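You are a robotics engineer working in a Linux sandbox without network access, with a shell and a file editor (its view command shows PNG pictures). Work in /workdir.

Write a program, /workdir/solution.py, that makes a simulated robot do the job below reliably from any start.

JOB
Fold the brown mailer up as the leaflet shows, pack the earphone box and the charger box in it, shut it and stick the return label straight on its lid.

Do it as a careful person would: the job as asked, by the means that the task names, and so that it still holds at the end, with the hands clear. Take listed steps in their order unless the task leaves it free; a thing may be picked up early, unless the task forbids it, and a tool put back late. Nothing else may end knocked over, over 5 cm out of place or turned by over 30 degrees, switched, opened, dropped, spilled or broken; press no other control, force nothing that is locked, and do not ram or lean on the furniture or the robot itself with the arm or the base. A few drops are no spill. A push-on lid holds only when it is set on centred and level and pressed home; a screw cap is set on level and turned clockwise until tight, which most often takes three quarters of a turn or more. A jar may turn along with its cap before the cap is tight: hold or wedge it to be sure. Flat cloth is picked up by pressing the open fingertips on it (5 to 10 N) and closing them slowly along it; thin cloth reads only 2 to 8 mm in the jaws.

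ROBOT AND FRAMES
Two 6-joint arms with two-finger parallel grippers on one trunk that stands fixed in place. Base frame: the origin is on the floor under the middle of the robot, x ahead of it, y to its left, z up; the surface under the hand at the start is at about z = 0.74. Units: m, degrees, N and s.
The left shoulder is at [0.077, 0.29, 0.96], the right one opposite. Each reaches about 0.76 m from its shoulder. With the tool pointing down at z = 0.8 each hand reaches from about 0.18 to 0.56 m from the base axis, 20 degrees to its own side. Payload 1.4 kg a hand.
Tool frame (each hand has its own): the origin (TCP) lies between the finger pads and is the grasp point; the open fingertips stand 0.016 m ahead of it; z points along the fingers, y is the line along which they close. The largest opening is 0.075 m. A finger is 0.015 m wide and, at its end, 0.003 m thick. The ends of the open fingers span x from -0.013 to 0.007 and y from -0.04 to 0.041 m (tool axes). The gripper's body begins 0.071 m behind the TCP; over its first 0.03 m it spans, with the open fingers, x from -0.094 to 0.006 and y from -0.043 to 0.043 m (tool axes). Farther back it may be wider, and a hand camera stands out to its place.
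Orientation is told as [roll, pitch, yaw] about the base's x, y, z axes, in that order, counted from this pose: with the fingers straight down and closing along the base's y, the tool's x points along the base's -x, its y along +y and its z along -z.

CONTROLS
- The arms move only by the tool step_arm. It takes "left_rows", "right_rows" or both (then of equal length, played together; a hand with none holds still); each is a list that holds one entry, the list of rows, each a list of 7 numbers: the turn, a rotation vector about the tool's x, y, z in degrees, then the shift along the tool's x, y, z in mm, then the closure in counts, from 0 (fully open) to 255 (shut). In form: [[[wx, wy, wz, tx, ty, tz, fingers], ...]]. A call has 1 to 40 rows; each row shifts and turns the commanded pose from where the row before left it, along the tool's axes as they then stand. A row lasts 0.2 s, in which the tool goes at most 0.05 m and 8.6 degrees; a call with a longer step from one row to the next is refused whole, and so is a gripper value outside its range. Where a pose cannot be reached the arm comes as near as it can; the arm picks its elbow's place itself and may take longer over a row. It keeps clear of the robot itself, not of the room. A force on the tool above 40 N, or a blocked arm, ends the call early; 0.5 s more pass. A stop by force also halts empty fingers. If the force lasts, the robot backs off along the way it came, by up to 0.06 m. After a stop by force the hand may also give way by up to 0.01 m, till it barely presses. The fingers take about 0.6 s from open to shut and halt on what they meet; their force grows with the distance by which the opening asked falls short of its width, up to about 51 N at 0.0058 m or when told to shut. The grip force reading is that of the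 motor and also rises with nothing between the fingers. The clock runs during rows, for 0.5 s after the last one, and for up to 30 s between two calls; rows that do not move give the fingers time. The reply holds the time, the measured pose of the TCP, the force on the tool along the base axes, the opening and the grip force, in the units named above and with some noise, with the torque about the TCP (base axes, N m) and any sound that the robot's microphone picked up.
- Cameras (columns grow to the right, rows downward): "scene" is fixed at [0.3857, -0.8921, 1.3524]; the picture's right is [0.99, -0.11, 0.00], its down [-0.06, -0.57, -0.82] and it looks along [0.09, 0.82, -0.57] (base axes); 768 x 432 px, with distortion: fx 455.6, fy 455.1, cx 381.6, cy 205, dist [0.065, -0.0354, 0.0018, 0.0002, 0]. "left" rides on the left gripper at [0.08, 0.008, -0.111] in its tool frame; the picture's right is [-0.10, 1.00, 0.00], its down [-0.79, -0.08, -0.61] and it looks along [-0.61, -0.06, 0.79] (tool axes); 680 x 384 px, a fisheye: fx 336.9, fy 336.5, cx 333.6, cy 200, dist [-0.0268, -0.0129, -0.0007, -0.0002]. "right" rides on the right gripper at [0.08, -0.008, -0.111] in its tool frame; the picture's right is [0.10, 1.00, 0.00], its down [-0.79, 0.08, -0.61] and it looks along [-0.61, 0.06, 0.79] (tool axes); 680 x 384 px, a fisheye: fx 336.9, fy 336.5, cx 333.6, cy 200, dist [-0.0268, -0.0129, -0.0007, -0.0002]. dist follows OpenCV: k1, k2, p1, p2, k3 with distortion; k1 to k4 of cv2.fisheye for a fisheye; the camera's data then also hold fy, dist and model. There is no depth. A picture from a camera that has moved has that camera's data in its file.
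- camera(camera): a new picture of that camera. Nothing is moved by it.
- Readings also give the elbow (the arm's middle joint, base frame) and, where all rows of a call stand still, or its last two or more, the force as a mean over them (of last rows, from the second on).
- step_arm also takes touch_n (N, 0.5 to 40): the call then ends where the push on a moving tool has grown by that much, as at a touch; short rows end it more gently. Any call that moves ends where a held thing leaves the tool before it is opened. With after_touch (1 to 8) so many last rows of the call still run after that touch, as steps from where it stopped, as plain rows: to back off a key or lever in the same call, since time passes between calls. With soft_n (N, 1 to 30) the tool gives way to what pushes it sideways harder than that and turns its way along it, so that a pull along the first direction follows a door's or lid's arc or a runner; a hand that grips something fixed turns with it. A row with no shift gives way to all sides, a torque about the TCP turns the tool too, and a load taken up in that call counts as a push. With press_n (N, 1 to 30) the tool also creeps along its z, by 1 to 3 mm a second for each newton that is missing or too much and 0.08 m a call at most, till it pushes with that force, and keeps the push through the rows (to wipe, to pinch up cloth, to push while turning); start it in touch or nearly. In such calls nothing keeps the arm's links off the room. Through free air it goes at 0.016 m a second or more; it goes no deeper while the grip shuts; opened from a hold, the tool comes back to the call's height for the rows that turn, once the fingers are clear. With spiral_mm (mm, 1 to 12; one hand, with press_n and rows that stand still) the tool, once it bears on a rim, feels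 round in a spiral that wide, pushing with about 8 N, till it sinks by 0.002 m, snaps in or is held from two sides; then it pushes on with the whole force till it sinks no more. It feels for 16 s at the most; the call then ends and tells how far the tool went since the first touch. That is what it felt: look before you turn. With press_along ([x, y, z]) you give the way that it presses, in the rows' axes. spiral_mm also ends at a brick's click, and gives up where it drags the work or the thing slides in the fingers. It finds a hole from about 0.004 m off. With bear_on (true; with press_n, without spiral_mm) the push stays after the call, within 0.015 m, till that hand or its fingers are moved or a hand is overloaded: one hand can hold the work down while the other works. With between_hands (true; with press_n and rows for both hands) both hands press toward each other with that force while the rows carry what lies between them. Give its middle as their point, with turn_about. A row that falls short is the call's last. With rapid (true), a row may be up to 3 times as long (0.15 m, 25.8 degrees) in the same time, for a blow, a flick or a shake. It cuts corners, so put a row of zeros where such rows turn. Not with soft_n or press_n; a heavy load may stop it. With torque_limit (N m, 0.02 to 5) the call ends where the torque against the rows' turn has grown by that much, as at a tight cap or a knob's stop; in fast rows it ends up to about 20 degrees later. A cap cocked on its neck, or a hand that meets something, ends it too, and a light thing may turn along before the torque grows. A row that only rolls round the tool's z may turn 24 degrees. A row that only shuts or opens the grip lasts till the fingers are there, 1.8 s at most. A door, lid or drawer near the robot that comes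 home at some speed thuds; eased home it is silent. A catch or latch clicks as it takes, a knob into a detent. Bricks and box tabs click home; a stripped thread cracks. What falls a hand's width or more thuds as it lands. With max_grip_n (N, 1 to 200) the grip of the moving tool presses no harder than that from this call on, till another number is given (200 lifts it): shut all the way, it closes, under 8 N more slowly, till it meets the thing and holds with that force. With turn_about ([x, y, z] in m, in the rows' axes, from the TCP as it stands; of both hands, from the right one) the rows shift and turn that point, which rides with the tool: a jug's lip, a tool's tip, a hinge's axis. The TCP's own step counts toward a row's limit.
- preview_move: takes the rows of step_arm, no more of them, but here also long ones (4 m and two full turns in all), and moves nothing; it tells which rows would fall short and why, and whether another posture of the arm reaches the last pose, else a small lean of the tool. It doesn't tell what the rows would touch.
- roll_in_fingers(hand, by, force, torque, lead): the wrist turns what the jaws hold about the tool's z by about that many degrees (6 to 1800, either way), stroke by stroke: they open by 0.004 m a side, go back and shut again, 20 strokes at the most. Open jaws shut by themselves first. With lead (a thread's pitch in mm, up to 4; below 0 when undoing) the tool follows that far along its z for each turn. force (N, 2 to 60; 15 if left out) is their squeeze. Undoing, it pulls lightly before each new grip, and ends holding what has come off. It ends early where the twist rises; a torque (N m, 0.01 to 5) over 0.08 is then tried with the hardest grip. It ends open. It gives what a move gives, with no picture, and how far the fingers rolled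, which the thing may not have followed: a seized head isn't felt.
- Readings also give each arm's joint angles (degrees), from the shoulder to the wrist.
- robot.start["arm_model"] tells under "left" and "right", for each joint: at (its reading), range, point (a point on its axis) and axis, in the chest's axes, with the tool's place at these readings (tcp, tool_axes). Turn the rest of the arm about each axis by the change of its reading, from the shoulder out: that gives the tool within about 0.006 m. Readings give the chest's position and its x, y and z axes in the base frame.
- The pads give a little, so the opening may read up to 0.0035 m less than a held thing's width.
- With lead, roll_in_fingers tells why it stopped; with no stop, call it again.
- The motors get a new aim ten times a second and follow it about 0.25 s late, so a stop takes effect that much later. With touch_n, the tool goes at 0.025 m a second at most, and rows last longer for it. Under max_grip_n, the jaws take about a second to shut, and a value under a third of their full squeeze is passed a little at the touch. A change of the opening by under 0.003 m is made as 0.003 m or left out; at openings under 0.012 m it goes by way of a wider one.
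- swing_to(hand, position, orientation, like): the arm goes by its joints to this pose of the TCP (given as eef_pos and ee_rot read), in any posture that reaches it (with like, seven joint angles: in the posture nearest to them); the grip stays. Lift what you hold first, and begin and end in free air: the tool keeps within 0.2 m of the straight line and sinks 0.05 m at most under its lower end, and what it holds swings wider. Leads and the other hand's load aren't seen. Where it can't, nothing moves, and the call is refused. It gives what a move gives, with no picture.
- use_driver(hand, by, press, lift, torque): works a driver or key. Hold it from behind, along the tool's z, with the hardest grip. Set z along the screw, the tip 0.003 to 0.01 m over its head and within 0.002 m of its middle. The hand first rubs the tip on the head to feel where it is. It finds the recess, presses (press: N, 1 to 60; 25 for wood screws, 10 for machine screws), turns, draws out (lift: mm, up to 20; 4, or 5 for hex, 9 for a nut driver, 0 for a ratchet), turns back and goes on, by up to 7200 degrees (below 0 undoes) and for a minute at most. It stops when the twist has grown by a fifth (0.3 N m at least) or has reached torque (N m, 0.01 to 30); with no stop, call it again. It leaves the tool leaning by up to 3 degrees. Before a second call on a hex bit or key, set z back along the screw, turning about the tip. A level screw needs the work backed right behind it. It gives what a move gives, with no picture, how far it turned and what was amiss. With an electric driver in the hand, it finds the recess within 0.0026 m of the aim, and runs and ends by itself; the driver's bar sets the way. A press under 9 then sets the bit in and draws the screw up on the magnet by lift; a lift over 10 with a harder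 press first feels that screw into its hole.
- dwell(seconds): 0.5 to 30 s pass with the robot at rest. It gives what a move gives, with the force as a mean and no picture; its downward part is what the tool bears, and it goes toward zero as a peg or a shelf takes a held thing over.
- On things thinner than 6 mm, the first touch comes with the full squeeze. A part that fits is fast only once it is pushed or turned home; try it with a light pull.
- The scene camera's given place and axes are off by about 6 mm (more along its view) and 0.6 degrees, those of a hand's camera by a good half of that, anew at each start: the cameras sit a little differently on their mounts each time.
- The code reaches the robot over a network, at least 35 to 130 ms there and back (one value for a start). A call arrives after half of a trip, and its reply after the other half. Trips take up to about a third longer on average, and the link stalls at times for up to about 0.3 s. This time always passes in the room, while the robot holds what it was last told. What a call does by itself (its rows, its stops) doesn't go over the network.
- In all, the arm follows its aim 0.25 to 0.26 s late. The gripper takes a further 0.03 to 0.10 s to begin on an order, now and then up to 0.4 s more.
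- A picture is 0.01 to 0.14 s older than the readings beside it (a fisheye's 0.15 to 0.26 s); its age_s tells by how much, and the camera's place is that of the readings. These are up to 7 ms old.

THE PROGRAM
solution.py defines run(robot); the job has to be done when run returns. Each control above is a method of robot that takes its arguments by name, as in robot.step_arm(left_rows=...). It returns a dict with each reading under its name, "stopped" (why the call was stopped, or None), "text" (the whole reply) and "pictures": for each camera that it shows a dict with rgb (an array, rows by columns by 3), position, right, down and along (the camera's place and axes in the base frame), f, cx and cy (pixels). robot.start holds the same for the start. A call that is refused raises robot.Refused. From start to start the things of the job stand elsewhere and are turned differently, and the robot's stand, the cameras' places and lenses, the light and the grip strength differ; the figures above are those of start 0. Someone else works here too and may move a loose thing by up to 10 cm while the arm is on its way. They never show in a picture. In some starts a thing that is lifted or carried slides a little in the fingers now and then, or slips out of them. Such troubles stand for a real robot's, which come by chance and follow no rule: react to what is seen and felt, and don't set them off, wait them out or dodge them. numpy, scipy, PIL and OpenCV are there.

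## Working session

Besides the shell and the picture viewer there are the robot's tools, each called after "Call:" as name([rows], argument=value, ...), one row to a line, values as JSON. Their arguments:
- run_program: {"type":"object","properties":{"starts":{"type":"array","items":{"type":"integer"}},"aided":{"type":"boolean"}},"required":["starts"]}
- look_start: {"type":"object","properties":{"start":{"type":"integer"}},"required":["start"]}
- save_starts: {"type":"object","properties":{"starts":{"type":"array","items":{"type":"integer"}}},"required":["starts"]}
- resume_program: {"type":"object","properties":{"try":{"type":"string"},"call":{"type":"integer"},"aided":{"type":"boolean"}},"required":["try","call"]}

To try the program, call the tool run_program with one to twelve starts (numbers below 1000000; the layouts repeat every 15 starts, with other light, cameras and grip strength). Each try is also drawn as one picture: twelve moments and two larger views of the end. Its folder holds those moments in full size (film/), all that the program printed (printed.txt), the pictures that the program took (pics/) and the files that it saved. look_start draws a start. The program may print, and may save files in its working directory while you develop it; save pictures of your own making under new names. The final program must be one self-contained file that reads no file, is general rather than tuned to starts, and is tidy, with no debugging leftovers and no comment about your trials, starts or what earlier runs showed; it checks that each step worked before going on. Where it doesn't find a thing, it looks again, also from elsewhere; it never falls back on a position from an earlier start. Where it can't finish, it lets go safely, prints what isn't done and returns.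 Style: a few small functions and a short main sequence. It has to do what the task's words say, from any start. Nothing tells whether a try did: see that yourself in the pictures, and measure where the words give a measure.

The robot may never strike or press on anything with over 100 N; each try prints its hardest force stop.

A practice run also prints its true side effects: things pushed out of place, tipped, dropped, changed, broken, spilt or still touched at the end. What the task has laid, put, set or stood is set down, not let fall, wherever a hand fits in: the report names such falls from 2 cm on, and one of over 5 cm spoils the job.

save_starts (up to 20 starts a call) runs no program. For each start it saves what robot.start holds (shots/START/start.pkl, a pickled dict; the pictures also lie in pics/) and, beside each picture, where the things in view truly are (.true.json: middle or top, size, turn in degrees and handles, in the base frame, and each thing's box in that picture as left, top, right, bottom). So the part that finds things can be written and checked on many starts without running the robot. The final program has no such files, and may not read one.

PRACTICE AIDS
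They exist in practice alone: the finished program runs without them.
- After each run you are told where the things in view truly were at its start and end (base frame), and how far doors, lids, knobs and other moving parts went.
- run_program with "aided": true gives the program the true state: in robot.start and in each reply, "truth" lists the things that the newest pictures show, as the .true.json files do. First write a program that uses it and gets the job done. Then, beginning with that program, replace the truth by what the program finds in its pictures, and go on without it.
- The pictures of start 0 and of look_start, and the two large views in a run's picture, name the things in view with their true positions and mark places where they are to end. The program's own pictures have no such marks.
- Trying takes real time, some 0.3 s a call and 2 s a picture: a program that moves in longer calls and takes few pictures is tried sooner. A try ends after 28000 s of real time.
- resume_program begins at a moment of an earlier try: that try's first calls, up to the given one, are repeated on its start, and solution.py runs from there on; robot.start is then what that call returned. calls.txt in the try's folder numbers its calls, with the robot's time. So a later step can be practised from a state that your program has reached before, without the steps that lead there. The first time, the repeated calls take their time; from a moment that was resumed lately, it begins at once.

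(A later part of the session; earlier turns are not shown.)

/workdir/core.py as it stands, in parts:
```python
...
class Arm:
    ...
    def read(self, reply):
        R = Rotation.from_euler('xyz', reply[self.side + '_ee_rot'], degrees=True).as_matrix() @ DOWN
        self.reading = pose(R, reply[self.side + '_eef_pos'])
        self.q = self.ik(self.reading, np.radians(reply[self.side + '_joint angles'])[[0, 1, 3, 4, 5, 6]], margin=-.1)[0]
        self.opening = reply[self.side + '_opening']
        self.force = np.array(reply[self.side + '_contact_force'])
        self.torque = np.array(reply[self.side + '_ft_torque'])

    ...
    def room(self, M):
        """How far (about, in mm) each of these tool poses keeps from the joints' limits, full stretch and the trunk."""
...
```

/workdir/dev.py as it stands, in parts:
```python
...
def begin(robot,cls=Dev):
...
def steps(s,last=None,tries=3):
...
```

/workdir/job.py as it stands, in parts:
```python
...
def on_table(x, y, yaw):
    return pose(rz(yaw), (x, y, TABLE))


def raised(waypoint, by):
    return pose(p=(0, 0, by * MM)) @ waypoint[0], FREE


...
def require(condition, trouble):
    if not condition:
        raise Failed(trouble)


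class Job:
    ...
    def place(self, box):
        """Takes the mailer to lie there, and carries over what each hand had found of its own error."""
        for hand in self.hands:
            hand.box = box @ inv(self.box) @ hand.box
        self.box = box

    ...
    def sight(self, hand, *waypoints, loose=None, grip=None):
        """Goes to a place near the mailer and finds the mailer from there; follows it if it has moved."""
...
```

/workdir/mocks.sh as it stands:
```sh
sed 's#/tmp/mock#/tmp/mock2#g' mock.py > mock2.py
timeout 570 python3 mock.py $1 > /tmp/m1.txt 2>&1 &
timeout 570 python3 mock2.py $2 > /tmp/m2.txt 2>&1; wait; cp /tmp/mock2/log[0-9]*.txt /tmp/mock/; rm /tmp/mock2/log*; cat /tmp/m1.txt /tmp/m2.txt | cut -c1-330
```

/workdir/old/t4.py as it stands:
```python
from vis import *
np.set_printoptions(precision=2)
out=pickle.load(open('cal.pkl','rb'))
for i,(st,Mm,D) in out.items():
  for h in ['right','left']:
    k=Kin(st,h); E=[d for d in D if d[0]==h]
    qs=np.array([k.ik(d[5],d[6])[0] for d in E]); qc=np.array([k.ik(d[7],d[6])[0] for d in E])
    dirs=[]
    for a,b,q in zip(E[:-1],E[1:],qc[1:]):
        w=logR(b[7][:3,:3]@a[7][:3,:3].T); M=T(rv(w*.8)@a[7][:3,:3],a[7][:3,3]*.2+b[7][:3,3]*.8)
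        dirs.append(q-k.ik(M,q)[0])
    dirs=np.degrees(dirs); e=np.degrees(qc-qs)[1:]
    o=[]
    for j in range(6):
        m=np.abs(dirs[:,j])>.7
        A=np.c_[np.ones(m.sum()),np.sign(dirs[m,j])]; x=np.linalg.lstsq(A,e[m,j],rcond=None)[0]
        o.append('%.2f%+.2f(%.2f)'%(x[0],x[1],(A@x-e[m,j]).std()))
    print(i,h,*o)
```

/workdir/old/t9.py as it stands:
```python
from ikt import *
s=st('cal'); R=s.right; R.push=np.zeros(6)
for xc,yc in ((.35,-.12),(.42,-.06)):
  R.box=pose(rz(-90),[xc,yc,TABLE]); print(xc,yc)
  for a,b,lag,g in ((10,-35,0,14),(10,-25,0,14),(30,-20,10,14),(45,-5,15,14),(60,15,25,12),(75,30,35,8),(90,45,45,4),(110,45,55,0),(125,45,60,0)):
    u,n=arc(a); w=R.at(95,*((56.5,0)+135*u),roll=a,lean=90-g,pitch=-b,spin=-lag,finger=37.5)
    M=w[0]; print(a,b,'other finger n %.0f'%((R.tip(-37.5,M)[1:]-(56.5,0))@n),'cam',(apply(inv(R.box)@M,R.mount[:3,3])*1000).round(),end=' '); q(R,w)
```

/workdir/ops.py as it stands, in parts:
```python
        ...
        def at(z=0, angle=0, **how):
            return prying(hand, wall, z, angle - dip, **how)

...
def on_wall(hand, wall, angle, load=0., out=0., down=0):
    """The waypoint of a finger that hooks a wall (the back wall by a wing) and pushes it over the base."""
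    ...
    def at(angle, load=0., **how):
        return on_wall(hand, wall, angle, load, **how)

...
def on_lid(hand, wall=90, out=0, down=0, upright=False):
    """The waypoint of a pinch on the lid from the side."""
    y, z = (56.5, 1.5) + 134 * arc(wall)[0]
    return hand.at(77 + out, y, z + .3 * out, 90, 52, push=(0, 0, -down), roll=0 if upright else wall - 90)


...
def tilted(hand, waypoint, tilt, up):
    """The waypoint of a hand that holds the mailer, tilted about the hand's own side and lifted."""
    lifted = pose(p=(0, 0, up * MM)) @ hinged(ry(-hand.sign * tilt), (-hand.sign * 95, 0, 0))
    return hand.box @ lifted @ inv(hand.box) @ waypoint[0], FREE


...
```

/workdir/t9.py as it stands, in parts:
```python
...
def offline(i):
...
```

```bash
cd /workdir && sed -n 1,330p ops.py
```

```text
from plan import *

# ---------------------------------------------------------------- front wall, back wall and ears
HOLDS = {'left': (205, 35, 26), 'right': (150, 30, 14)}
PRIES = {'back': ((111, 120.5), 1, 64), 'front': ((45, -123), -1, 66.5)}
EARS = {'front': ((-55, 75, 28, -16), (-25, 75, 28, -22), (-6, 75, 28, -26), (20, 75, 35, -24), (50, 75, 44, -16),
                  (80, 60, 44, 16), (105, 60, 44, 18), (130, 60, 42, 24), (158, 60, 35, 24)),
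        'back': ((-40, -20, -10, 48), (-10, -20, -10, 48), (20, -30, -10, 48), (50, -40, -8, 42),
                 (80, -45, -5, 40), (105, -45, 0, 40), (130, -45, 6, 40), (158, -45, 8, 40))}


def on_side(hand, z, force=0):
    """The waypoint of both open fingertips on the blank's flat side."""
    x, pitch, _ = HOLDS[hand.side]
    return hand.at(x, 0, z, 90, pitch, push=(0, 0, -force))


def hold(job, hand):
    """Presses the blank to the table, unless the hand does so already."""
    if not hand.push.any():
        job.sight(hand, on_side(hand, 90), grip=OPEN)
        job.go(hand, *[on_side(hand, z, f) for z, f in ((25, 0), (14, 0), (9, 0), (5, 0), (3, 1), (3, 2), (3, 4), (3, HOLDS[hand.side][2]))], speed=20)


def let_go(job, hand, rise=70):
    job.go(hand, hand.shifted(0, 0, 0), hand.shifted(0, 0, rise))


def prying(hand, wall, z=0, angle=0, down=0, twist=0, wide=False):
    """The waypoint of a hand with one fingertip in a wall's crease and the other at its cut edge."""
    edge, side, width = PRIES[wall]
    way, span = np.array([0, side, 0]), 75 if wide else width
    return hand.at(*((*edge, 3 + z) - way * (span - 4 * wide)), yaw=90, lean=-side * angle, finger=-side * span / 2,
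                   push=(0, 0, -down), twist=np.cross(way, (0, 0, twist)))


def pry(job, wall):
    """Grips a flat wall between its crease and its edge and tips the hand over, till the wall stays clear of the table."""
    hand, width = job.right, PRIES[wall][2]
    hold(job, job.left)
    for dip in (2.5, 3.5, 2):
        def at(z=0, angle=0, **how):
            return prying(hand, wall, z, angle - dip, **how)

        job.sight(hand, at(105, wide=True), at(45, wide=True), grip=OPEN)
        job.go(hand, at(12, wide=True))
        job.look(hand, reaches=(8, 5, 4, 4))
        job.go(hand, *[at(z, down=f, twist=t, wide=True) for z, f, t in ((6, 0, 0), (2, 0, 0), (0, 2, -.07), (0, 4, -.2))])
        job.go(hand, *[at(down=4, twist=-.2)] * 2, grip=counts(width), max_grip_n=200)
        job.go(hand, at(down=29, twist=-.2))
        job.go(hand, *[at(down=29, twist=-.2)] * 2, grip=SHUT, max_grip_n=12)
        job.tell(hand, 'edge', PRIES[wall][1] * hand.opening * 500)  #dev
        if hand.opening / MM < width - 5.5:
            job.go(hand, at(), at(), at(40), grip=OPEN)
            continue
        job.go(hand, *[at(0, a, down=np.interp(a, [10, 35], [29, 18]), twist=.33 * min(1, a / 15)) for a in range(5, 51, 5)], spin=6)
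        job.tell(hand, 'top', PRIES[wall][1] * hand.opening * 500)  #dev
        job.go(hand, *[at(0, a, down=18, twist=.33 * (a - 28) / 25) for a in range(48, 27, -5)], spin=6)
        job.go(hand, at(0, 28, down=9), grip=counts(width + 5))
        job.go(hand, at(0, 28), at(60, 23))
        job.sight(hand, hand.at(130, 0, 110, 70, 20), loose={wall: (16, 2)})
        if job.angles[wall] > 9:
            return
    raise Failed(f'the {wall} wall does not come up')


def on_wall(hand, wall, angle, load=0., out=0., down=0):
    """The waypoint of a finger that hooks a wall (the back wall by a wing) and pushes it over the base."""
    u, n = arc(angle)
    if wall == 'back':
        way, rim, r, slope, bite = 1, 164, np.interp(angle, [90, 110, 130], [144, 105, 57]), np.interp(angle, [25, 90], [106, 90]), 3
        x, turned = np.interp(angle, [90, 115], [90, 45]), dict(pitch=slope - 90, lean=np.interp(angle, [60, 120, 140], [28, 38, 25]))
    else:
        way, rim, r, slope, bite = -1, 67, np.interp(angle, [15, 40, 85, 110], [54, 50, 50, 57]), 90, 4
        x, turned = -20, dict(yaw=90, pitch=15, finger=-37.5)
    y, z = (56.5, 1.5) + rim * u - (rim - r) * arc(max(angle, slope))[0] - np.interp(angle, [40, 90], [0, 2]) * n + (out, 0)
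    force = load * .26 / (r * MM) * n - np.interp(angle, [45, 90], [bite, 0]) * u * (out == 0) - (0, down)
    return hand.at(x, way * y, z, push=(0, way * force[0], force[1]), **turned)


def fold_wall(job, wall, gap, beyond):
    """Pushes a wall far over the base, so that it stands about upright when it has sprung back."""
    def at(angle, load=0., **how):
        return on_wall(hand, wall, angle, load, **how)

    hand, first, last, rest = job.right, job.angles[wall], 146, 81
    job.go(hand, raised(at(first, out=gap), 35), at(first, out=gap), at(first, out=gap / 2), at(first), at(first), speed=25, max_grip_n=200)
    job.tell(hand, 'bite', -37.5 * (hand.grip == OPEN))  #dev
    job.go(hand, *[at(a, min(1, (a - first) / (14 + .6 * first))) for a in np.arange(first + 4, last, 6)], at(last, 1), *[at(last, 1, down=10)] * 2, speed=20)
    level = hand.tip()[2]
    for down in range(13, 32, 3):
        sunk = level - hand.tip()[2] - .3 * (down - 13)
        if sunk > beyond:
            break
        job.go(hand, *[at(last + sunk + 3, 1, down=down)] * 2)
    job.tell(hand, 'over %d %.1f' % (down, sunk), -37.5 * (hand.grip == OPEN)); job.ang('', ('left',))  #dev
    job.go(hand, *[at(a, min(1, (a - rest) / 20), out=.1) for a in np.linspace(last, rest, 8)], at(rest, out=12), raised(at(rest, out=12), 60), speed=25)
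    job.angles.update({wall: rest, **{f'{side} {wall} ear': -30 if wall == 'front' else -8 for side in HOLDS}})


def fold_front(job):
    hand = job.right
    hold(job, job.left)
    job.sight(hand, hand.at(40, -90, 110, 90, 15), loose={'front': 4}, grip=OPEN)
    fold_wall(job, 'front', 7, 6.5)
    job.sight(hand, hand.at(120, -20, 130, 70, 20), loose={'front': (81, 55, 25), 'right front ear': 15, 'left front ear': 15})
    require(job.angles['front'] > 68, 'the front wall does not stand')


def fold_back(job):
    hand = job.right
    hold(job, job.left)
    job.sight(hand, hand.at(120, 50, 130), hand.at(150, 160, 100, 0, 25, 20), loose={'back': 4}, grip=SHUT)
    job.go(hand, raised(on_wall(hand, 'back', job.angles['back'], out=10), 45), max_grip_n=200)
    job.look(hand, {'back': 4})
    fold_wall(job, 'back', 10, 2)
    job.sight(hand, hand.at(220, 80, 200, lean=20), hand.at(230, 0, 150, 65, 30), hand.at(190, 0, 100, 75, 30), loose={'back': (78, 55, 25), 'lid': 3, 'front': 4})
    require(job.angles['back'] > 62, 'the back wall does not stand')


def on_ear(hand, end, angle, force=0., out=0, up=0):
    """The waypoint of a fingertip that pushes an ear low down, where its wall is hardly loaded."""
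    way, table, (u, n) = (1 if end == 'back' else -1), np.array(EARS[end]), arc(angle)
    x, y = 38 * u - 5 * n
    turned = [np.interp(angle, table[:, 0], column) for column in table.T[1:]]
    return hand.at(90 + x + out, way * (58.5 - y), 10 + up, *turned, push=(force * n[0], -way * force * n[1], 0))


def fold_ears(job, side):
    """Sweeps both ears of a side far in, while the other hand holds the blank."""
    hand, holder = job.hands if side == 'left' else job.hands[::-1]
    hold(job, holder)
    if hand.push.any():
        let_go(job, hand)
    job.sight(hand, hand.at(190, 0, 100, 75, 30), loose={'back': 6, 'front': 4})
    for end in ('back', 'front'):
        def at(angle, force=0., **how):
            return on_ear(hand, end, angle, force, **how)

        first, aside = EARS[end][0][0], 40 * (end == 'back')
        job.go(hand, at(first, out=10 + aside, up=100), at(first, out=aside, up=40), at(first), grip=SHUT, speed=35, spin=7, max_grip_n=200)
        job.go(hand, *[at(a, np.interp(a, [-15, 15], [0, 2])) for a in np.linspace(first, 158, 15)], at(158, 2), spin=6)
        job.ang('ear', (hand.side,))  #dev
        job.go(hand, *[at(a, np.interp(a, [90, 158], [0, 1.8])) for a in (140, 120, 100, 80)], at(80, out=20, up=10), at(80, out=50, up=70), spin=7)
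        job.angles[f'{side} {end} ear'] = 80
    ears = {f'{side} {end} ear': (80, 0) for end in EARS}
    job.sight(hand, hand.at(190, 0, 120, 75, 30), loose={'back': (68, 52), 'front': 6, **ears})
    require(min(job.angles[name] for name in ears) > 55, f'a {side} ear does not stay in')


# ---------------------------------------------------------------- side walls

def on_front(hand, wall=90, up=0, down=0):
    """The waypoint of a pinch on the front wall from above."""
    box = hand.box @ pose(p=(0, 0, up * MM)) @ hinged(rx(90 - wall), (0, -56.5, 1.5))
    return hand.at(50, -56.5, 36, 90, 30, push=(0, 0, -down), box=box)


def square_front(job):
    """Pinches the front wall and sets it upright."""
    hand = job.right
    job.sight(hand, on_front(hand, 85, up=70), loose={'back': 8, 'front': 8}, grip=counts(44))
    wall = job.angles['front']
    job.go(hand, on_front(hand, wall, up=40), on_front(hand, wall), on_front(hand, wall), max_grip_n=200)
    job.go(hand, *[hand.stay()] * 4, grip=SHUT)
    job.go(hand, on_front(hand, wall, down=4), *[on_front(hand, 93, down=6)] * 2, on_front(hand))
    job.go(hand, on_front(hand), on_front(hand), on_front(hand, up=80), grip=counts(44))
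    job.angles['front'] = 89


def on_lid(hand, wall=90, out=0, down=0, upright=False):
    """The waypoint of a pinch on the lid from the side."""
    y, z = (56.5, 1.5) + 134 * arc(wall)[0]
    return hand.at(77 + out, y, z + .3 * out, 90, 52, push=(0, 0, -down), roll=0 if upright else wall - 90)


def take_lid(job, hand):
    """Pinches the lid and stands the back wall up by it."""
    job.sight(hand, hand.at(190, 20, 170, 90, 50), on_lid(hand, job.angles['back'], 75, upright=True), loose={'back': 8, 'front': 4}, grip=OPEN)
    wall = job.angles['back']
    job.go(hand, *[on_lid(hand, wall + 3, out, upright=True) for out in (65, 0)], max_grip_n=200)
    job.go(hand, *[on_lid(hand, a) for a in np.linspace((wall + 84) / 2, 84, 5)], grip=SHUT)
    job.tell(hand, 'pinch')  #dev
    require(hand.opening > MM, 'the lid is not held')
    job.angles['back'] = 84


def rising(hand, outer, bend, load=0., out=0, opening=0):
    """The waypoint of a finger that pushes on the inner wall, for these angles of the side's creases."""
    u, n = arc(outer + bend)
    x, z = (93.3, 1.5) + 70.4 * arc(outer)[0] + 67 * u - 22 * arc(max(outer + bend, 56))[0] - 1.5 * n + (out, 0)
    return hand.at(x, -6, z, 0, 35, 45, -3 - opening / 2, (load * n[0], 0, load * n[1]))


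def astride(hand, z, opening, lean=0, inward=0., down=0.):
    """The waypoint of a hand whose outer fingertip lies on the upright side wall."""
    return hand.at(95, -6, z, 0, 35, lean, opening / 2, (-inward, 0, -down))


def tilted(hand, waypoint, tilt, up):
    """The waypoint of a hand that holds the mailer, tilted about the hand's own side and lifted."""
    lifted = pose(p=(0, 0, up * MM)) @ hinged(ry(-hand.sign * tilt), (-hand.sign * 95, 0, 0))
    return hand.box @ lifted @ inv(hand.box) @ waypoint[0], FREE


def raise_side(job, hand, holder, pressed):
    """Lifts the mailer, sets its side down on a finger and pushes that side upright."""
    held, beside = holder.stay(), rising(hand, 9, 11, out=35)
    job.sight(hand, raised(beside, 90), loose={'back': 4}, grip=SHUT)
    job.move({hand: [rising(hand, 9, 11, out=35)], holder: [tilted(holder, held, 4, 52)]}, speed=15, spin=3, max_grip_n=200)
    job.ang('tilt', (hand.side,))  #dev
    job.go(hand, rising(hand, 9, 11, out=10), *[rising(hand, 9, 11)] * 2)
    job.move({hand: [rising(hand, 9, 11, f) for f in (0, 0, .5, 1, 1.5)], holder: [tilted(holder, held, t, 13 * t) for t in (3, 2, 1, 0)] + [pressed]})
    job.go(hand, *[rising(hand, a, 18, 2.2) for a in (15, 24, 33, 42)], speed=20)
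    job.tell(hand, 'half', -3); job.ang('', (hand.side,))  #dev
    job.go(hand, *[rising(hand, a, 18, f, opening=width) for a, f, width in (
        (46, 2.3, 25), (50, 2.3, 50), (55, 2.4, 64), (64, 2.4, 64), (73, 2.4, 64), (82, 2.4, 64), (90, 2.4, 64))], speed=20, grip=counts(64))
    job.go(hand, rising(hand, 91, 32, 3, opening=64), rising(hand, 91, 45, 3, opening=64), astride(hand, 55, 64, 45, 3, 1), speed=14)
    job.tell(hand, 'span', 32); job.ang('', (hand.side,))  #dev


def latch_side(job, hand):
    """Rolls the inner wall over the ears, squeezes the two layers together and drags the tabs down into their slots."""
    job.heard = ''
    for z, opening, lean, down in ((55, 64, 30, 2.5), (54, 64, 15, 2.5), (50, 58, 4, 2.5), (42, 50, 0, 2.5), (30, 42, 0, 2), (20, 36, 0, 1), (20, 26, 0, 0), (20, 16, 0, -1)):
        job.go(hand, *[astride(hand, z, opening, lean, 1.5 * (z > 25), down)] * 2, grip=counts(opening))
        if opening in (50, 26): job.tell(hand, 'astride', opening / 2); job.ang('', (hand.side,))  #dev
    job.go(hand, *[astride(hand, 22, 9, down=-1)] * 3, grip=SHUT, max_grip_n=200)
    job.tell(hand, 'squeeze', 5); job.ang('', (hand.side,))  #dev
    job.go(hand, *[astride(hand, 22, 9)] * 3, max_grip_n=9)
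    for down in (12, 16, 20, 23):
        if job.heard.count('click') < 2:
            job.go(hand, *[astride(hand, 20, 9, down=down)] * 2)
            job.tell(hand, 'press', 5); job.ang('', (hand.side,))  #dev
    job.go(hand, astride(hand, 20, 9))
    latched = job.heard.count('click') > 1
    angles = (90, 81, 99, 90, 90) if latched else (50, 32, 63, 88, 88)
    job.angles.update({f'{hand.side} {name}': a for name, a in zip(('outer', 'top', 'inner', 'front ear', 'back ear'), angles)})
    require(latched, f'the {hand.side} tabs have not clicked home')


def grip_side(job, hand):
    """Grips a finished side wall, unless the hand does so already."""
    if hand.grip != SHUT:
        job.sight(hand, hand.at(200, -6, 150, 0, 35, 30), astride(hand, 110, 24, 10), grip=counts(24))
        job.go(hand, astride(hand, 80, 24), astride(hand, 32, 24), astride(hand, 32, 24), speed=20)
        job.go(hand, *[astride(hand, 32, 9)] * 3, grip=SHUT, max_grip_n=200)
    require(5 < hand.opening / MM < 13, 'the side wall is not held')


def leave_side(job, hand):
    z = hand.tip(0, hand.goal)[2]
    job.go(hand, astride(hand, z, 24), astride(hand, z, 24), astride(hand, 110, 24, 10), hand.at(210, -6, 140, 0, 35, 30), grip=counts(24), max_grip_n=200)


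def fold_left_side(job):
    left, right = job.hands
    for hand in job.hands:
        if hand.push.any():
            let_go(job, hand, 100)
    job.go(left, left.home(), **FAST)
    target, gain = best_pose(job, side_work(job), job.outline(), BEARING[:4], job.box, BOXES)
    if gain > 8:
        job.go(right, right.home(), **FAST)
        slide(job, np.array([blend(job.box, target, t) for t in np.linspace(0, 1, 9)]), SIDE_SPOTS)
        job.go(left, left.home(), **FAST)
    square_front(job)
    take_lid(job, right)
    raise_side(job, left, right, on_lid(right, 84, down=8))
    job.go(right, on_lid(right, 92, down=8))
    latch_side(job, left)
    job.angles['back'] = 89
    job.go(left, astride(left, 20, 16), astride(left, 32, 16), grip=counts(20), max_grip_n=200)
    job.go(left, *[astride(left, 32, 9)] * 3, grip=SHUT)
    job.go(right, on_lid(right, 86))
    job.go(right, on_lid(right, 86), on_lid(right, 86, 75, upright=True), right.at(220, 0, 130, 45, 35, 20), grip=counts(40))


def fold_right_side(job):
    left, right = job.hands
    grip_side(job, left)
    raise_side(job, right, left, astride(left, 32, 9, down=8))
    latch_side(job, right)
    job.angles.update(front=89, back=90)
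    leave_side(job, right)
    job.go(left, astride(left, 32, 9))


# ---------------------------------------------------------------- packing
SLOTS = {'earphone box': -31, 'charger box': 31}


def bring_round(job):
    """Carries the open mailer by its side wall to where it can be packed and shut."""
    left, right = job.hands
    grip_side(job, left)
    job.sight(right, right.at(210, -6, 140, 0, 35, 30), loose={'lid': 3})
    job.go(right, right.home(), **FAST)
    target, _ = best_pose(job, closing_work(job), job.outline(), BEARING[:4], CLOSING, BOXES)
    held = inv(job.box) @ left.goal
    job.go(left, *[raised((box @ held, FREE), up) for box, up in ((job.box, 0), (job.box, 30), (target, 30), (target, 8), (target, 0))],
           speed=15, spin=3, max_grip_n=30)
    job.place(target)
    leave_side(job, left)
    job.sight(left, left.stay(), loose={'lid': 3})


def find_at(job, hand, name, height):
    """The score and the pose of a small box near the fingers whose underside is this many mm over the table."""
    picture, tip = job.view(hand), apply(hand.now, (0, 0, .016))[:2]
    return find({**picture, 'pose': pose(p=(0, 0, -height * MM)) @ picture['pose']}, name, (tip - .1, tip + .1))


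def pack(job, name):
    hand, things, x = job.left, job.site.things, SLOTS[name]
    for _ in range(5):
        ends = np.array([things[name], things[name] @ pose(rz(180))])
        costs = grasp_cost(job, name, ends, PACKING)
        things[name] = ends[costs.argmin()]
        job.note('pack', name, costs ** .5, things[name][:2, 3] / MM, round(heading(things[name])))  #dev
        if costs.min() > HARD:
            park(job, name, np.zeros((0, 3)))
        elif take_box(job, hand, name, PACKING):
            break
    require(job.carried, f'the {name} could not be taken')
    job.go(hand, *[on_box(hand, things[name], PACKING, z) for z in (15, 100)], on_box(hand, hand.box, PACKING, 100, 0, x, -5), speed=25)
    job.look(hand, {'lid': 3}, **WIDE)
    slot = hand.box @ pose(p=hand.flip @ (x, 0, 0) * MM)
    score, seen = find_at(job, hand, name, 97)
    slip = inv(hand.now @ inv(on_box(hand, np.eye(4), PACKING, 100)[0])) @ seen
```

```bash
cd /workdir && sed -n 330,600p ops.py
```

```text
    slip = inv(hand.now @ inv(on_box(hand, np.eye(4), PACKING, 100)[0])) @ seen
    job.note('in hand', name, '%.2f' % score, slip[:3, 3] / MM, '%.1f' % wrap(heading(slip), 180), job.whereis(name), job.where())  #dev
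    require(hand.opening > .03, f'the {name} has slipped out')
    if score > SURE[name]:
        slot = slot @ pose(p=(0, np.clip(-slip[1, 3], -.02, .02), 0))
    require(set_down(job, hand, name, lambda z, down: on_box(hand, slot, PACKING, z, down), 3), f'the {name} has slipped out')
    score, seen = find_at(job, hand, name, 3)
    corners = apply(inv(hand.box) @ seen, rectangle(*BOXES[name][:2]) * MM) / MM
    job.note('packed', name, '%.2f' % score, corners[:, :2].ravel(), job.whereis(name), job.where())  #dev
    things[name] = seen
    require(score > .3 and (np.abs(corners[:, :2]) < (92, 62)).all(), f'the {name} does not lie in the mailer')
    job.done.add(name)


# ---------------------------------------------------------------- shutting

def fork(hand, x, y, z, push=(0, 0, 0), opening=55):
    """The waypoint of the front finger of a hand that reaches in from the side."""
    return hand.at(x, y, z, 90, 70, finger=-opening / 2, push=push)


def hold_lid(job, hand):
    """Pinches the upright lid from the side, unless the hand does so already."""
    if hand.grip != SHUT:
        job.sight(hand, hand.at(200, 20, 160, 60, 45), fork(hand, 160, 29, 130), loose={'lid': 3}, grip=counts(55))
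        job.go(hand, fork(hand, 140, 29, 116), fork(hand, 58, 29, 116), max_grip_n=200)
        job.go(hand, *[fork(hand, 58, 55, 116, opening=3)] * 4, grip=SHUT)
    require(hand.opening > MM, 'the lid is not held')


def on_flap(hand, angle, load=0., out=0):
    u, n = arc(angle)
    up, forward = 49 * u - 3 * n
    return fork(hand, 55 + out, 56.5 - forward + np.interp(angle, [30, 90], [4, 0]), 178.5 + up, (0, -load * (n[1] + .15), load * n[0]))


def fold_flap(job):
    holder, hand = job.hands
    hold_lid(job, holder)
    job.sight(hand, hand.at(200, 0, 170, 70, 40), loose={'lid': 3}, grip=counts(55))
    job.go(hand, fork(hand, 160, 20, 200))
    job.look(hand, {'lid': 3})
    job.go(hand, on_flap(hand, -25, out=70), on_flap(hand, -25), on_flap(hand, -5), max_grip_n=200)
    job.insist(hand, [on_flap(hand, a, np.interp(a, [0, 20], [1, 5])) for a in (5, 15, 25, 40, 55, 70, 85, 100, 113, 125, 134)], holder)
    job.ang('flap', ('right',))  #dev
    job.relax()
    job.move({hand: [on_flap(hand, a, f, out) for a, f, out in ((125, 2, 0), (110, 1, 0), (90, 0, 0), (65, 0, 0), (65, 0, 60))], holder: [holder.stay()]})
    job.sight(hand, fork(hand, 170, 30, 150), loose={'lid': 3, 'flap': (66, 40, 10)})
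    require(job.angles['flap'] > 48, 'the flap does not stay folded')


def on_wing(hand, angle, load=0., up=0):
    u, n = arc(angle)
    x, forward = 42 * u - 3 * n
    return fork(hand, 86 + x, 56.5 - forward + np.interp(angle, [30, 90], [4, 0]), 116 + up, (load * n[0], -load * n[1], 0))


def fold_wing(job, hand, holder):
    """Sweeps a wing round and pinches it flat on the lid, so that it stands square when it has sprung back."""
    job.go(hand, on_wing(hand, -25, up=65), on_wing(hand, -25), on_wing(hand, -5), grip=counts(55), max_grip_n=200)
    job.insist(hand, [on_wing(hand, a, np.interp(a, [0, 20], [1, 4])) for a in (5, 15, 30, 45, 60, 75, 90, 105, 120, 132, 132)], holder)
    job.go(hand, *[fork(hand, 57, 36, 116, (-2, 2, 0), 30)] * 2, grip=counts(30))
    job.relax()
    hand.grip = SHUT
    job.move({hand: [fork(hand, 57, 53, 116, opening=6)] * 4, holder: [holder.stay()]})
    job.tell(hand, 'flat'); job.ang('flat', (hand.side,))  #dev
    require(4 < hand.opening / MM < 8, f'the {hand.side} wing is not folded flat')
    job.angles[hand.side + ' wing'] = 172


def fold_wings(job):
    left, right = job.hands
    hold_lid(job, left)
    job.sight(right, fork(right, 170, 30, 150), loose={'lid': 3, 'flap': 6}, grip=counts(55))
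    fold_wing(job, right, left)
    job.go(left, fork(left, 58, 36, 116, opening=40), fork(left, 150, 36, 125, opening=40), grip=counts(40))
    job.sight(left, fork(left, 170, 30, 150), loose={'lid': 3})
    fold_wing(job, left, right)
    for hand in (right, left):
        job.go(hand, *[fork(hand, 57, 36, 116, opening=30)] * 2, grip=counts(30), max_grip_n=200)
        job.go(hand, *[on_wing(hand, a) for a in (132, 120, 105, 90, 75)], fork(hand, 140, 15, 125), grip=counts(55), speed=12)
        job.angles[hand.side + ' wing'] = 100
    job.sight(left, left.at(200, 0, 160, 90, 45), loose={'lid': 3, 'flap': 10, 'left wing': 8, 'right wing': 8}, grip=OPEN)


def on_corner(hand, lid, flap, spare=0, down=0, up=0):
    """The waypoint and the opening of a hand with one fingertip on the flap and one on the lid, or spare mm short of it."""
    (u, n), (v, m) = arc(lid), arc(lid + flap)
    front = 110 * u + 36 * v - 1.5 * m
    height, span = front - 74 * u + 1.5 * n
    opening = np.hypot(height, span) + spare
    return hand.at(8, 56.5 - front[1], 68.5 + front[0] + up, 90, 20, finger=-opening / 2, push=(0, 0, -down),
                   roll=max(-6, np.degrees(np.arctan2(-height, span)))), opening


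def on_top(hand, z, down=0):
    return hand.at(8, -5, z, 90, 20, push=(0, 0, -down))


def shut_lid(job):
    """Tips the lid over by its flap, pinches the flap in, leads it behind the front wall and presses the lid home."""
    hand = job.right
    job.sight(hand, hand.at(150, 20, 200, 90, 50), hand.at(100, 20, 230, 90, 40), loose={'lid': 3, 'flap': 10}, grip=counts(62))
    job.go(hand, hand.at(30, 50, 240, 90, 20), max_grip_n=200)
    job.look(hand, {'lid': 3, 'flap': 5})
    start, rest = job.angles['lid'], job.angles['flap']
    job.go(hand, *[on_corner(hand, start, rest, 4, up=up)[0] for up in (35, 10, 3)])
    job.go(hand, *[on_corner(hand, max(start, a), rest + b, 15, f)[0]
                   for a, b, f in ((0, 0, 0), (4, 6, 2), (9, 14, 3), (14, 22, 4), (14, 22, 4), (20, 24, 3.5), (27, 24, 3))], speed=8)
    job.tell(hand, 'tip over', -31); job.ang('', ('left',))  #dev
    for lid, flap in ((30, 100), (32, 110), (35, 120), (45, 120), (55, 120), (61, 120), (67, 120)):
        waypoint, opening = on_corner(hand, lid, flap, down=3.3)
        job.go(hand, waypoint, waypoint, grip=counts(opening))
        if lid in (35, 55, 67): job.tell(hand, 'corner', -opening / 2); job.ang('', ('left',))  #dev
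    job.go(hand, *[hand.at(8, -12, z, 90, 20, finger=30, push=(0, 0, -f), roll=30) for z, f in ((96, 4), (90, 5))], grip=counts(60))
    job.go(hand, hand.shifted(0, 0, 0), on_top(hand, 130), grip=OPEN)
    job.ang('free', ('left',))  #dev
    job.go(hand, *[on_top(hand, z, f) for z, f in ((105, 1), (85, 3), (75, 5), (70, 8), (70, 12))], speed=12)
    job.tell(hand, 'home')  #dev
    let_go(job, hand)
    job.angles.update({'flap': 88, 'left wing': 90, 'right wing': 90})
    job.sight(hand, hand.at(170, 0, 150, 80, 40), loose={'lid': (90, 72, 54, 36)})
    require(job.angles['lid'] > 86, 'the lid does not stay shut')


# ---------------------------------------------------------------- the label
PEELING = ((-32, 85), (-36, 100), (-40, 120), (-45, 145), (-60, 175))
LAYING = ((-20, 130), (-22, 115), (-26, 100), (-30, 85), (-30, 78), (-30, 78))


def on_label(hand, place, spin, pitch, y, z, down=0, opening=0):
    """The waypoint of a pinch on the label's near end; with an opening, that of the finger on its printed face."""
    return hand.at(spin / 15, y, z, 0, pitch, finger=spin / 180 * opening, push=(0, 0, -down), spin=spin, box=place)


def label_spot(hand):
    return hand.box @ pose(p=(.02, .002, 0))


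def label_grasp(job):
    """The hand, its spin and its pitch that best reach both the label and the lid."""
    def cost(grasp):
        hand, spin, pitch = grasp
        taking = np.array([on_label(hand, job.site.things['label'], spin, pitch, *p)[0] for p in ((-90, 140), (-55, 75), (-29, 75), *PEELING)])
        laying = np.array([on_label(hand, label_spot(hand), spin, p, -30, z)[0] for p, z in ((45, 175), (45, 78), (-8, 70))])
        points = spread(taking, hand_points(30))
        clear = np.minimum(job.site.clearance(points, feeder=False), outside(job.box, points, (-97, -60, -99), (97, 60, 72)))
        return lack(hand.room(taking), 14) + lack(hand.room(laying), 14) + lack(clear.ravel(), 15) + abs(pitch - 55)

    grasp = min([(hand, spin, pitch) for hand in job.hands[::-1] for spin in (90, -90) for pitch in (35, 45, 55, 65)], key=cost)
    job.note('label grasp', grasp[0].side, grasp[1:], 'cost %.0f' % cost(grasp) ** .5)  #dev
    return grasp


def take_label(job):
    """Pinches the label's free end and peels it off the feeder."""
    hand, spin, pitch = label_grasp(job)

    def at(y, z):
        return on_label(hand, job.site.things['label'], spin, pitch, y, z)

    job.move({h: [raised(h.stay(), 50), h.home()] for h in job.hands}, **FAST)
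    job.go(hand, at(-90, 200), at(-70, 140), grip=counts(30), max_grip_n=200, **FAST)
    if find_again(job, hand, 'label') is None:
        search(job, hand, 'label')
        raise Failed('the label has moved')
    job.go(hand, at(-62, 85), at(-55, 75), speed=15)
    job.insist(hand, [at(y, 75) for y in (-55, -55, -42, -29, -29)], speed=8)
    job.tell(hand, 'at label'); job.note(apply(inv(job.site.things['label']) @ hand.now, (0, 0, .016)) / MM)  #dev
    job.go(hand, *[at(-29, 75)] * 4, grip=SHUT, max_grip_n=15)
    job.relax()
    job.go(hand, *[at(y, z) for y, z in PEELING], speed=8)
    job.ang('peeled', (hand.side,)); job.note(job.whereis('label'))  #dev
    job.labeller = hand, spin


def stick_label(job):
    """Lays the label on the lid, pins it with one finger while the other lets go of its glue, and smooths it."""
    hand, spin = job.labeller

    def at(pitch, y, z, down=0, opening=0):
        return on_label(hand, label_spot(hand), spin, pitch, y, z, down, opening)

    job.go(hand, at(45, -20, 185), speed=20)
    job.go(hand, at(45, -20, 150), speed=15)
    job.look(hand, **WIDE)
    job.go(hand, *[at(45, y, z) for y, z in LAYING], speed=8)
    job.ang('laid', (hand.side,)); job.note(job.whereis('label'), job.where())  #dev
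    job.go(hand, *[at(pitch, -30, z, f) for pitch, z, f in ((25, 75, 0), (5, 72, 0), (-8, 70, 2), (-8, 70, 5))], speed=8, spin=4)
    job.ang('pinned', (hand.side,)); job.note(job.whereis('label'), job.where())  #dev
    for opening in (10, 25, 45):
        job.go(hand, *[at(-8, -30 + opening / 3, 70, 5, opening)] * 2, grip=counts(opening), max_grip_n=200)
        job.ang('open', (hand.side,)); job.note(job.whereis('label'), job.where())  #dev
    job.go(hand, at(-8, -15, 70, 0, 45), at(-8, -15, 110, 0, 45), at(0, 0, 110), speed=15)
    job.ang('free', (hand.side,)); job.note(job.whereis('label'), job.where())  #dev
    job.go(hand, *[at(0, 0, z, f) for z, f in ((110, 0), (85, 0), (75, 0), (70, 2), (70, 6))], grip=counts(8), speed=12)
    for opening in (25, 45, 60, 72):
        job.go(hand, at(0, 0, 70, 6), grip=counts(opening))
    job.go(hand, at(0, 0, 70), at(0, 0, 100), at(20, -20, 150))
    picture = job.view(hand)
    spot = label_spot(hand)
    score, seen = find({**picture, 'pose': pose(p=(0, 0, 6 * MM)) @ picture['pose']}, 'label', (spot[:2, 3] - .08, spot[:2, 3] + .08))
    job.note('stuck %.2f' % score, (inv(spot) @ seen)[:2, 3] / MM, '%.1f' % heading(inv(spot) @ seen), job.whereis('label'), job.where())  #dev
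    job.move({h: [h.home()] for h in job.hands}, **FAST)
    require(score > SURE['label'], 'the label is not on the lid')


# ---------------------------------------------------------------- laying the work out
BEARING = np.r_[rectangle(186, 113), [(-205, 37, 0), (-205, -37, 0), (150, 37, 0), (150, -37, 0), (111, 56, 0)]] * MM
CLOSING = on_table(.385, -.06, -98)
SIDE_SPOTS = np.array([(side * x, y, 0) for side in (-1, 1) for x, y in ((215, -10), (190, -10), (155, -30))]) * MM
FLAT_SPOTS = np.array([(0, y, 0) for y in (-90, 0, 90, 180, 265)] + [(side * x, y, 0) for side in (-1, 1) for x, y in ((190, 0), (125, 0), (60, 180), (60, -90))]) * MM


def wall_work(job):
    """The main waypoints, hand by hand, of folding the front wall, the back wall and the ears."""
    right = job.right
    return ([(hand, [on_side(hand, 90), on_side(hand, 3)]) for hand in job.hands]
            + [(right, [prying(right, wall, 45, wide=True), prying(right, wall, wide=True), prying(right, wall, 0, 48)]) for wall in PRIES]
            + [(right, [on_wall(right, wall, 16, out=10)] + [on_wall(right, wall, a) for a in (50, 90, 120, 150)]) for wall in PRIES]
            + [(hand, [on_ear(hand, end, EARS[end][0][0], out=40 * (end == 'back'), up=40)] + [on_ear(hand, end, a) for a, *_ in EARS[end][::2]])
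               for hand in job.hands for end in EARS])


def side_work(job):
    """The main waypoints of folding the side walls."""
    return ([(job.right, [on_front(job.right, 93)]), (job.right, [on_lid(job.right, 84)])]
            + [(hand, [rising(hand, 9, 11, out=35), rising(hand, 42, 18), rising(hand, 90, 18, opening=64), astride(hand, 55, 64, 45),
                       astride(hand, 20, 9), astride(hand, 20, 9, down=13)]) for hand in job.hands])


def closing_work(job):
    """The main waypoints of packing, shutting and labelling."""
    left, right = job.hands
    return ([(left, [astride(left, 32, 9), astride(left, 110, 24, 10)]),
             (left, [on_box(left, left.box, PACKING, z, 0, x, -5) for x in SLOTS.values() for z in (100, 6)]),
             (right, [on_flap(right, -25, out=70)] + [on_flap(right, a) for a in (-25, 55, 134)]),
             (right, [on_corner(right, lid, flap)[0] for lid, flap in ((0, 65), (30, 100), (67, 120))] + [on_top(right, 70)])]
            + [(hand, [fork(hand, 160, 29, 130), on_wing(hand, -25), on_wing(hand, 90), fork(hand, 57, 53, 116, opening=6)]) for hand in job.hands])


def clear_way(job, points):
    """Parks the small boxes that lie in the way of these points."""
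    low = points[points[:, 2] < TABLE + .035] * (1, 1, 0) + (0, 0, TABLE)
    for name in sorted(BOXES, key=lambda name: -job.site.things[name][1, 3]):
        gap = job.site.clearance(low, [name], False, False).min()
        job.note('gap', name, round(gap))  #dev
        if gap < 12:
            park(job, name, low)
    job.go(job.left, job.left.home(), **FAST)


def lay_out(job):
    """Clears the small boxes away and slides the blank to where both hands reach all its creases."""
    walls, sides, base = wall_work(job), side_work(job), RIM[np.abs(RIM[:, 1]) < .06][::2]
    target, _ = best_pose(job, walls, RIM[::2], BEARING, on_table(.39, -.17, -92))
    second, _ = best_pose(job, sides, base, BEARING[:4], target)
    third, _ = best_pose(job, closing_work(job), BEARING[:4], BEARING[:4], CLOSING)
    path = slide_path(job, target)
    clear_way(job, np.r_[spread(path, RIM[::2])[2:].reshape(-1, 3), apply(target, swept(walls)), apply(second, np.r_[swept(sides), base]), apply(third, RIM[OWNER == 0])])
    job.sight(job.right, job.right.over(apply(job.box, (0, .05, 0)), 170))
    slide(job, slide_path(job, target), FLAT_SPOTS)
```

```bash
cd /workdir && tail -12 /tmp/mock/log8.txt | cut -c1-250; cat t9.py | head -60; cat solution.py; cat tt.py; cat mont.py
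```

```text
look 142 r  141 1.00 d [-0.5  0.2  0.2] box [ 360. -201.] -90  back 16(?)
look 145 r  91 0.99 d [-0.3  0.1 -0.2] box [ 360. -201.] -90  back 16(?)
bite     146 r tip [ 90.  219.8  27.1] goal [ 90.  219.8  27.1] F [0. 0. 0.] op 0.0
over 31 -4.6 154 r tip [45.  11.3 36.3] goal [45.  11.3 36.3] F [0. 0. 0.] op 0.0
  IK SHORT 156 5.6 [('r', array([ -26.,   17.,  112.,   55.,   60., -103.]))]
look 158 r  184 1.00 d [-0.8 -0.4 -0.1] box [ 361. -202.] -90  back 81(?) lid 0(?) front 81(?)
== DONE stand the back wall up (cpu 1) 192.10000000000014
look 161 r  181 0.99 d [-1.2 -0.3 -0. ] box [ 361. -203.] -90  back 81(?) front 81(?)
look 170 r  213 1.00 d [-1.7 -0.6 -0.4] box [ 362. -204.] -90  back 82(?) front 81(?) Rfronte 15(?) Rbacke 77(?)
!! FAILED 170 a right ear does not stay in ['fold_ears:148', 'require:85']
== failure 217.5000000000001
GAVE UP turn the right ears in a right ear does not stay in
from dev import *
from t4 import load
fmt(); LOG[0]=1
NEAR={}
def offline(i):
    st,T=load(i)
    class Rb: start=st; Refused=KeyError
    s=Dev(Rb); m=T['brown mailer']; s.place(pose(rz(m['yaw']),(*m['centre'][:2],TABLE)))
    p=st['pictures']['scene']; p={**p,'rgb':p['rgb']/s.white['scene'],'pose':camera_pose(p)}
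    for name,(o,span,turns) in EDGES.items():
        e=find_edge([p],o,span,turns); s.site.edges[name]=e
    E=s.site.edges
    if E['left'] is None: E['left']=on_table(.47,.25,90)
    E['left']=on_table(.47,max(E['left'][1,3],*[T[n]['centre'][1]+.05 for n in BOXES],T['return label']['centre'][1]+.08),90)
    E['right']=on_table(.47,E['left'][1,3]-.73,-90)
    if E['leaflet'] is None: E['leaflet']=on_table(.7,-.1,0)
    if E['near'] is None: E['near']=on_table(.3,-.1,180)
    for n in BOXES: t=T[n]; s.site.things[n]=on_table(*t['centre'][:2],wrap(t['yaw']-90+90,180)-90)
    t=T['return label']; s.site.things['label']=on_table(*t['centre'][:2],t['yaw'])
    return s
if __name__=='__main__':
  for i in map(int,sys.argv[1:]):
    s=offline(i); E=s.site.edges; t0=time.time()
    print(i,'near %.3f left %.3f leaf %.3f/%.0f'%(E['near'][0,3],E['left'][1,3],E['leaflet'][0,3],heading(E['leaflet'])),'label',s.site.things['label'][:2,3]*1000,round(heading(s.site.things['label'])))
    A,_=best_pose(s,wall_work(s),RIM[::2],BEARING,on_table(.39,-.17,-92)); s.place(A); s.angles={'back':60,'front':85,'left back ear':80,'right back ear':80,'left front ear':80,'right front ear':80}
    best_pose(s,side_work(s),s.outline(),BEARING[:4],A)
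  print(time.time()-t0)
import os; os.environ['OMP_NUM_THREADS']=os.environ['OPENBLAS_NUM_THREADS']='1'
import sys; sys.path.insert(0,'/workdir')
import dev
def run(robot):
    dev.steps(dev.begin(robot),'lay the blank out',tries=1)
from model import *
import glob,time,json
def load(f):
    d=json.load(open(f[:-4]+'.json')); d['rgb']=cv2.imread(f)[...,::-1].copy(); return d
def draw(p,C,A,scale=1):
    im=(255*(p['raw'][...,::-1]/255.)**.7).astype(np.uint8); im=cv2.resize(im,None,fx=scale,fy=scale)
    for z in (CARD/2,):
        for q in project(p,C,carry(A,OWNER,RIM+[0,0,z])): cv2.circle(im,tuple(np.rint((q+.5)*scale).clip(-1e4,1e4).astype(int).tolist()),0,(255,255,0),-1)
    if hasattr(track,'info'):
        o,px,n,f,r=track.info
        for q,ff,rr in zip(px,f,r): cv2.circle(im,tuple(np.rint((q+.5)*scale).astype(int).tolist()),1,(0,255,0) if ff and abs(rr)<1 else (0,0,255),-1)
    return im
if __name__=='__main__':
    fs=sorted(glob.glob('runs/015*/pics/*right.png')); print(fs); print(open(fs[0][:-4]+'.json').read())
    ims=[]
    for f,a in ((fs[-1],77),(fs[3],30)):
        p=load(f); box=pose(rz(-83),[.382,-.038,TABLE]); t=time.time()
        C,A,n=track(p,inv(box)@camera_pose(p),{'right inner':a-10},{'right inner':20},reaches=(40,30,20,12,8,5,4,4)); print(A,n,time.time()-t)
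        ims.append(draw(p,C,A,1))
    cv2.imwrite('pics/a.png',np.hstack(ims))
import sys,cv2,numpy as np,glob
# usage: mont.py run cols scale [patterns...]
run=sorted(glob.glob('/workdir/runs/'+sys.argv[1]+'*'))[-1]; cols=int(sys.argv[2]); sc=float(sys.argv[3]); ims=[]
for pat in sys.argv[4:]:
    crop=None
    if ':' in pat: pat,c=pat.split(':'); crop=list(map(int,c.split(',')))
    sl=slice(None)
    if '@' in pat: pat,c=pat.split('@'); sl=slice(*[int(x) if x else None for x in c.split('~')])
    for f in sorted(glob.glob(run+'/'+('' if '/' in pat else 'pics/')+pat+'.png'))[sl]:
        im=cv2.imread(f)
        if crop: im=im[crop[1]:crop[3],crop[0]:crop[2]]
        im=cv2.resize((255*(im/255.)**.7).astype(np.uint8),None,fx=sc,fy=sc,interpolation=cv2.INTER_CUBIC if sc>1 else cv2.INTER_AREA)
        cv2.putText(im,f.split('/')[-1][:-4],(3,14),0,.5,(0,255,255),1); ims.append(im)
H=max(i.shape[0] for i in ims); W=max(i.shape[1] for i in ims)
ims=[np.pad(i,((0,H-i.shape[0]),(0,W-i.shape[1]),(0,0))) for i in ims]
while len(ims)%cols: ims.append(np.zeros_like(ims[0]))
cv2.imwrite('/workdir/pics/a.png',np.vstack([np.hstack(ims[i:i+cols]) for i in range(0,len(ims),cols)]))
```

```bash
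cd /workdir && python3 - <<'E'
s=open('ops.py').read()
old="""    job.sight(hand, hand.at(190, 0, 120, 75, 30), loose={'back': (68, 52), 'front': 6, **ears})
    require(min(job.angles[name] for name in ears) > 55, f'a {side} ear does not stay in')
"""
new="""    job.sight(hand, hand.at(190, 0, 120, 75, 30), loose={'back': (68, 52), 'front': 6, **dict.fromkeys(ears, 8)})
    job.ang('ears', (hand.side,))  #dev
"""
assert old in s
open('ops.py','w').write(s.replace(old,new))
E
time sh mocks.sh "0 2 4 8" "5 6 9 13"
```

```text
0 t 584 calls 462 real 56 fold_back/r/room-29 take_lid/r/room-20 raise_side/r/room-15 fold_left_side/r/room-6
2 t 565 calls 450 real 51 fold_back/r/room-46 fold_wall/r/room-10 fold_ears/r/room-24 take_lid/r/room-13 raise_side/r/room-5 stick_label/l/room-3
4 t 563 calls 446 real 43 fold_back/r/room-29 take_lid/r/room-18 raise_side/r/room-12 fold_left_side/r/room-3 stick_label/l/room-22
8 t 550 calls 438 real 42 fold_back/r/room-28 take_lid/r/room-21 raise_side/r/room-16 fold_left_side/r/room-6
5 t 590 calls 468 real 56 pry/r/room-17 fold_back/r/room-37 fold_wall/r/room-26 fold_wing/l/room-14 shut_lid/r/room-3 stick_label/l/room-25
6 t 591 calls 465 real 54 fold_back/r/room-26 take_lid/r/room-18 raise_side/r/room-10 fold_left_side/r/room-2
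9 t 559 calls 441 real 50 take_box/l/site-2 find_again/l/site-2 fold_back/r/room-11 fold_ears/r/room-13 fold_ears/l/room-21 take_lid/r/room-14 raise_side/r/room-12 fold_left_side/r/room-3
13 t 575 calls 456 real 47 fold_back/r/room-32 take_lid/r/room-19 raise_side/r/room-16 fold_left_side/r/room-6 fold_wing/l/room-7 take_label/r/hand-15 find_again/r/hand-2
real	3m28.937s
user	6m24.134s
sys	0m7.023s
```

```bash
cd /workdir && cat t10.py; cat > t11.py <<'E'
from t9 import *
s=offline(8)
def show(tag,f,poses=((.36,-.2,-90),(.34,-.26,-90),(.42,-.14,-95),(.40,-.12,-98),(.33,-.16,-92))):
    out=[]
    for P in poses:
        s.place(on_table(*P)); h,w=f(); r=h.room(w[0]); q,j,reach,tr=h.parts
        lim=np.minimum(q-h.range[:,0],h.range[:,1]-q); k='q%d'%(lim.argmin()+1) if j<=min(reach,tr) else 'reach' if reach<tr else 'trunk'
        out.append('%4.0f %-5s'%(r,k))
    print('%-34s'%tag,' '.join(out))
R,L=s.right,s.left
if __name__=='__main__':
  for e in ['R.at(120,50,130)','R.at(150,160,100,0,25,20)','R.at(220,80,200,lean=20)','R.at(230,0,150,65,30)','R.at(190,0,100,75,30)','R.at(190,20,170,90,50)','on_lid(R,68,75,upright=True)','on_lid(R,68,0,upright=True)','on_lid(R,84)','tilted(R,on_lid(R,84),4,52)','on_lid(R,92,down=8)','on_lid(R,86,75,upright=True)','R.at(220,0,130,45,35,20)',"raised(on_wall(R,'back',81,out=12),60)","on_wall(R,'back',81,out=12)"]:
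    show(e,lambda:(R,eval(e)))
E
python3 t11.py
```

```text
from t9 import *
s=offline(8)
for P in ((.368,-.19,-90),(.39,-.16,-95),(.35,-.1,-90),(.42,-.14,-95)):
    s.place(on_table(*P)); k=0; out=[]
    for h,ws in wall_work(s)+side_work(s):
        for M,push in ws:
            if push.any():
                q=h.ik(M,h.q0)[0]; M=h.fk(q+h.deflection(q,push,(0,0,.016)))
            r=h.room(M); q,j,st,tr=h.parts
            if r<10: out.append('%d%s:%s%.0f'%(k,h.side[0],'j%d '%(1+np.minimum(q-h.range[:,0],h.range[:,1]-q).argmin()) if j==r else 'S' if abs(st-r)<1e-6 else 'T',r))
            k+=1
    print(P,*out)
k=0
for h,ws in wall_work(s)+side_work(s): print(k,h.side[0],end='; '); k+=len(ws)
print(np.degrees(s.right.range).T)
R.at(120,50,130)                     47 q4      50 q4      32 q4      40 q4      54 q4   
R.at(150,160,100,0,25,20)            95 reach   90 reach   72 reach  105 reach  118 q4   
R.at(220,80,200,lean=20)            -31 q4     -52 q4     -40 q4      -0 q4       2 q4   
R.at(230,0,150,65,30)                37 q6      13 q6      64 q4      73 q4      48 q6   
R.at(190,0,100,75,30)                28 q6       4 q6      69 q6      82 q6      43 q6   
R.at(190,20,170,90,50)              -36 q6     -54 q6       3 q6      15 q6     -26 q6   
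on_lid(R,68,75,upright=True)        -20 q4     -41 q4       5 q4      31 q4      -1 q6   
on_lid(R,68,0,upright=True)          13 q6     -12 q6      46 q4      68 q6      32 q6   
on_lid(R,84)                         10 q4     -12 q6      35 q4      59 q4      31 q6   
tilted(R,on_lid(R,84),4,52)         -22 q4     -41 q4       6 q4      33 q4       5 q4   
on_lid(R,92,down=8)                   6 q6     -22 q6      53 q6      69 q5      28 q6   
on_lid(R,86,75,upright=True)        -20 q6     -41 q6      14 q4      33 q6      -7 q6   
R.at(220,0,130,45,35,20)             33 q4      14 q4      61 q4      75 q4      49 q4   
raised(on_wall(R,'back',81,out=12),60)    0 q4     -10 q4      -4 q4      24 q4      24 q4   
on_wall(R,'back',81,out=12)          27 q4      17 q4      25 reach   50 q4      49 q4   
```

```bash
cd /workdir && python3 - <<'E'
s=open('ops.py').read()
s=s.replace("hand.at(220, 80, 200, lean=20), hand.at(230, 0, 150, 65, 30)","hand.at(220, 80, 185, 0, 18, 20), hand.at(230, 0, 150, 65, 30)")
s=s.replace("hand.at(190, 20, 170, 90, 50), on_lid(","hand.at(190, 10, 160, 72, 42), on_lid(")
s=s.replace("(job.right, [on_lid(job.right, 84)])]","(job.right, [on_lid(job.right, 84), tilted(job.right, on_lid(job.right, 84), 4, 45)])]")
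open('ops.py','w').write(s)
E
cat > solution.py <<'E'
import os; os.environ['OMP_NUM_THREADS']=os.environ['OPENBLAS_NUM_THREADS']='1'
import sys; sys.path.insert(0,'/workdir')
import dev
def run(robot):
    dev.steps(dev.begin(robot),None,tries=1)
E
```

```text
(no output)
```

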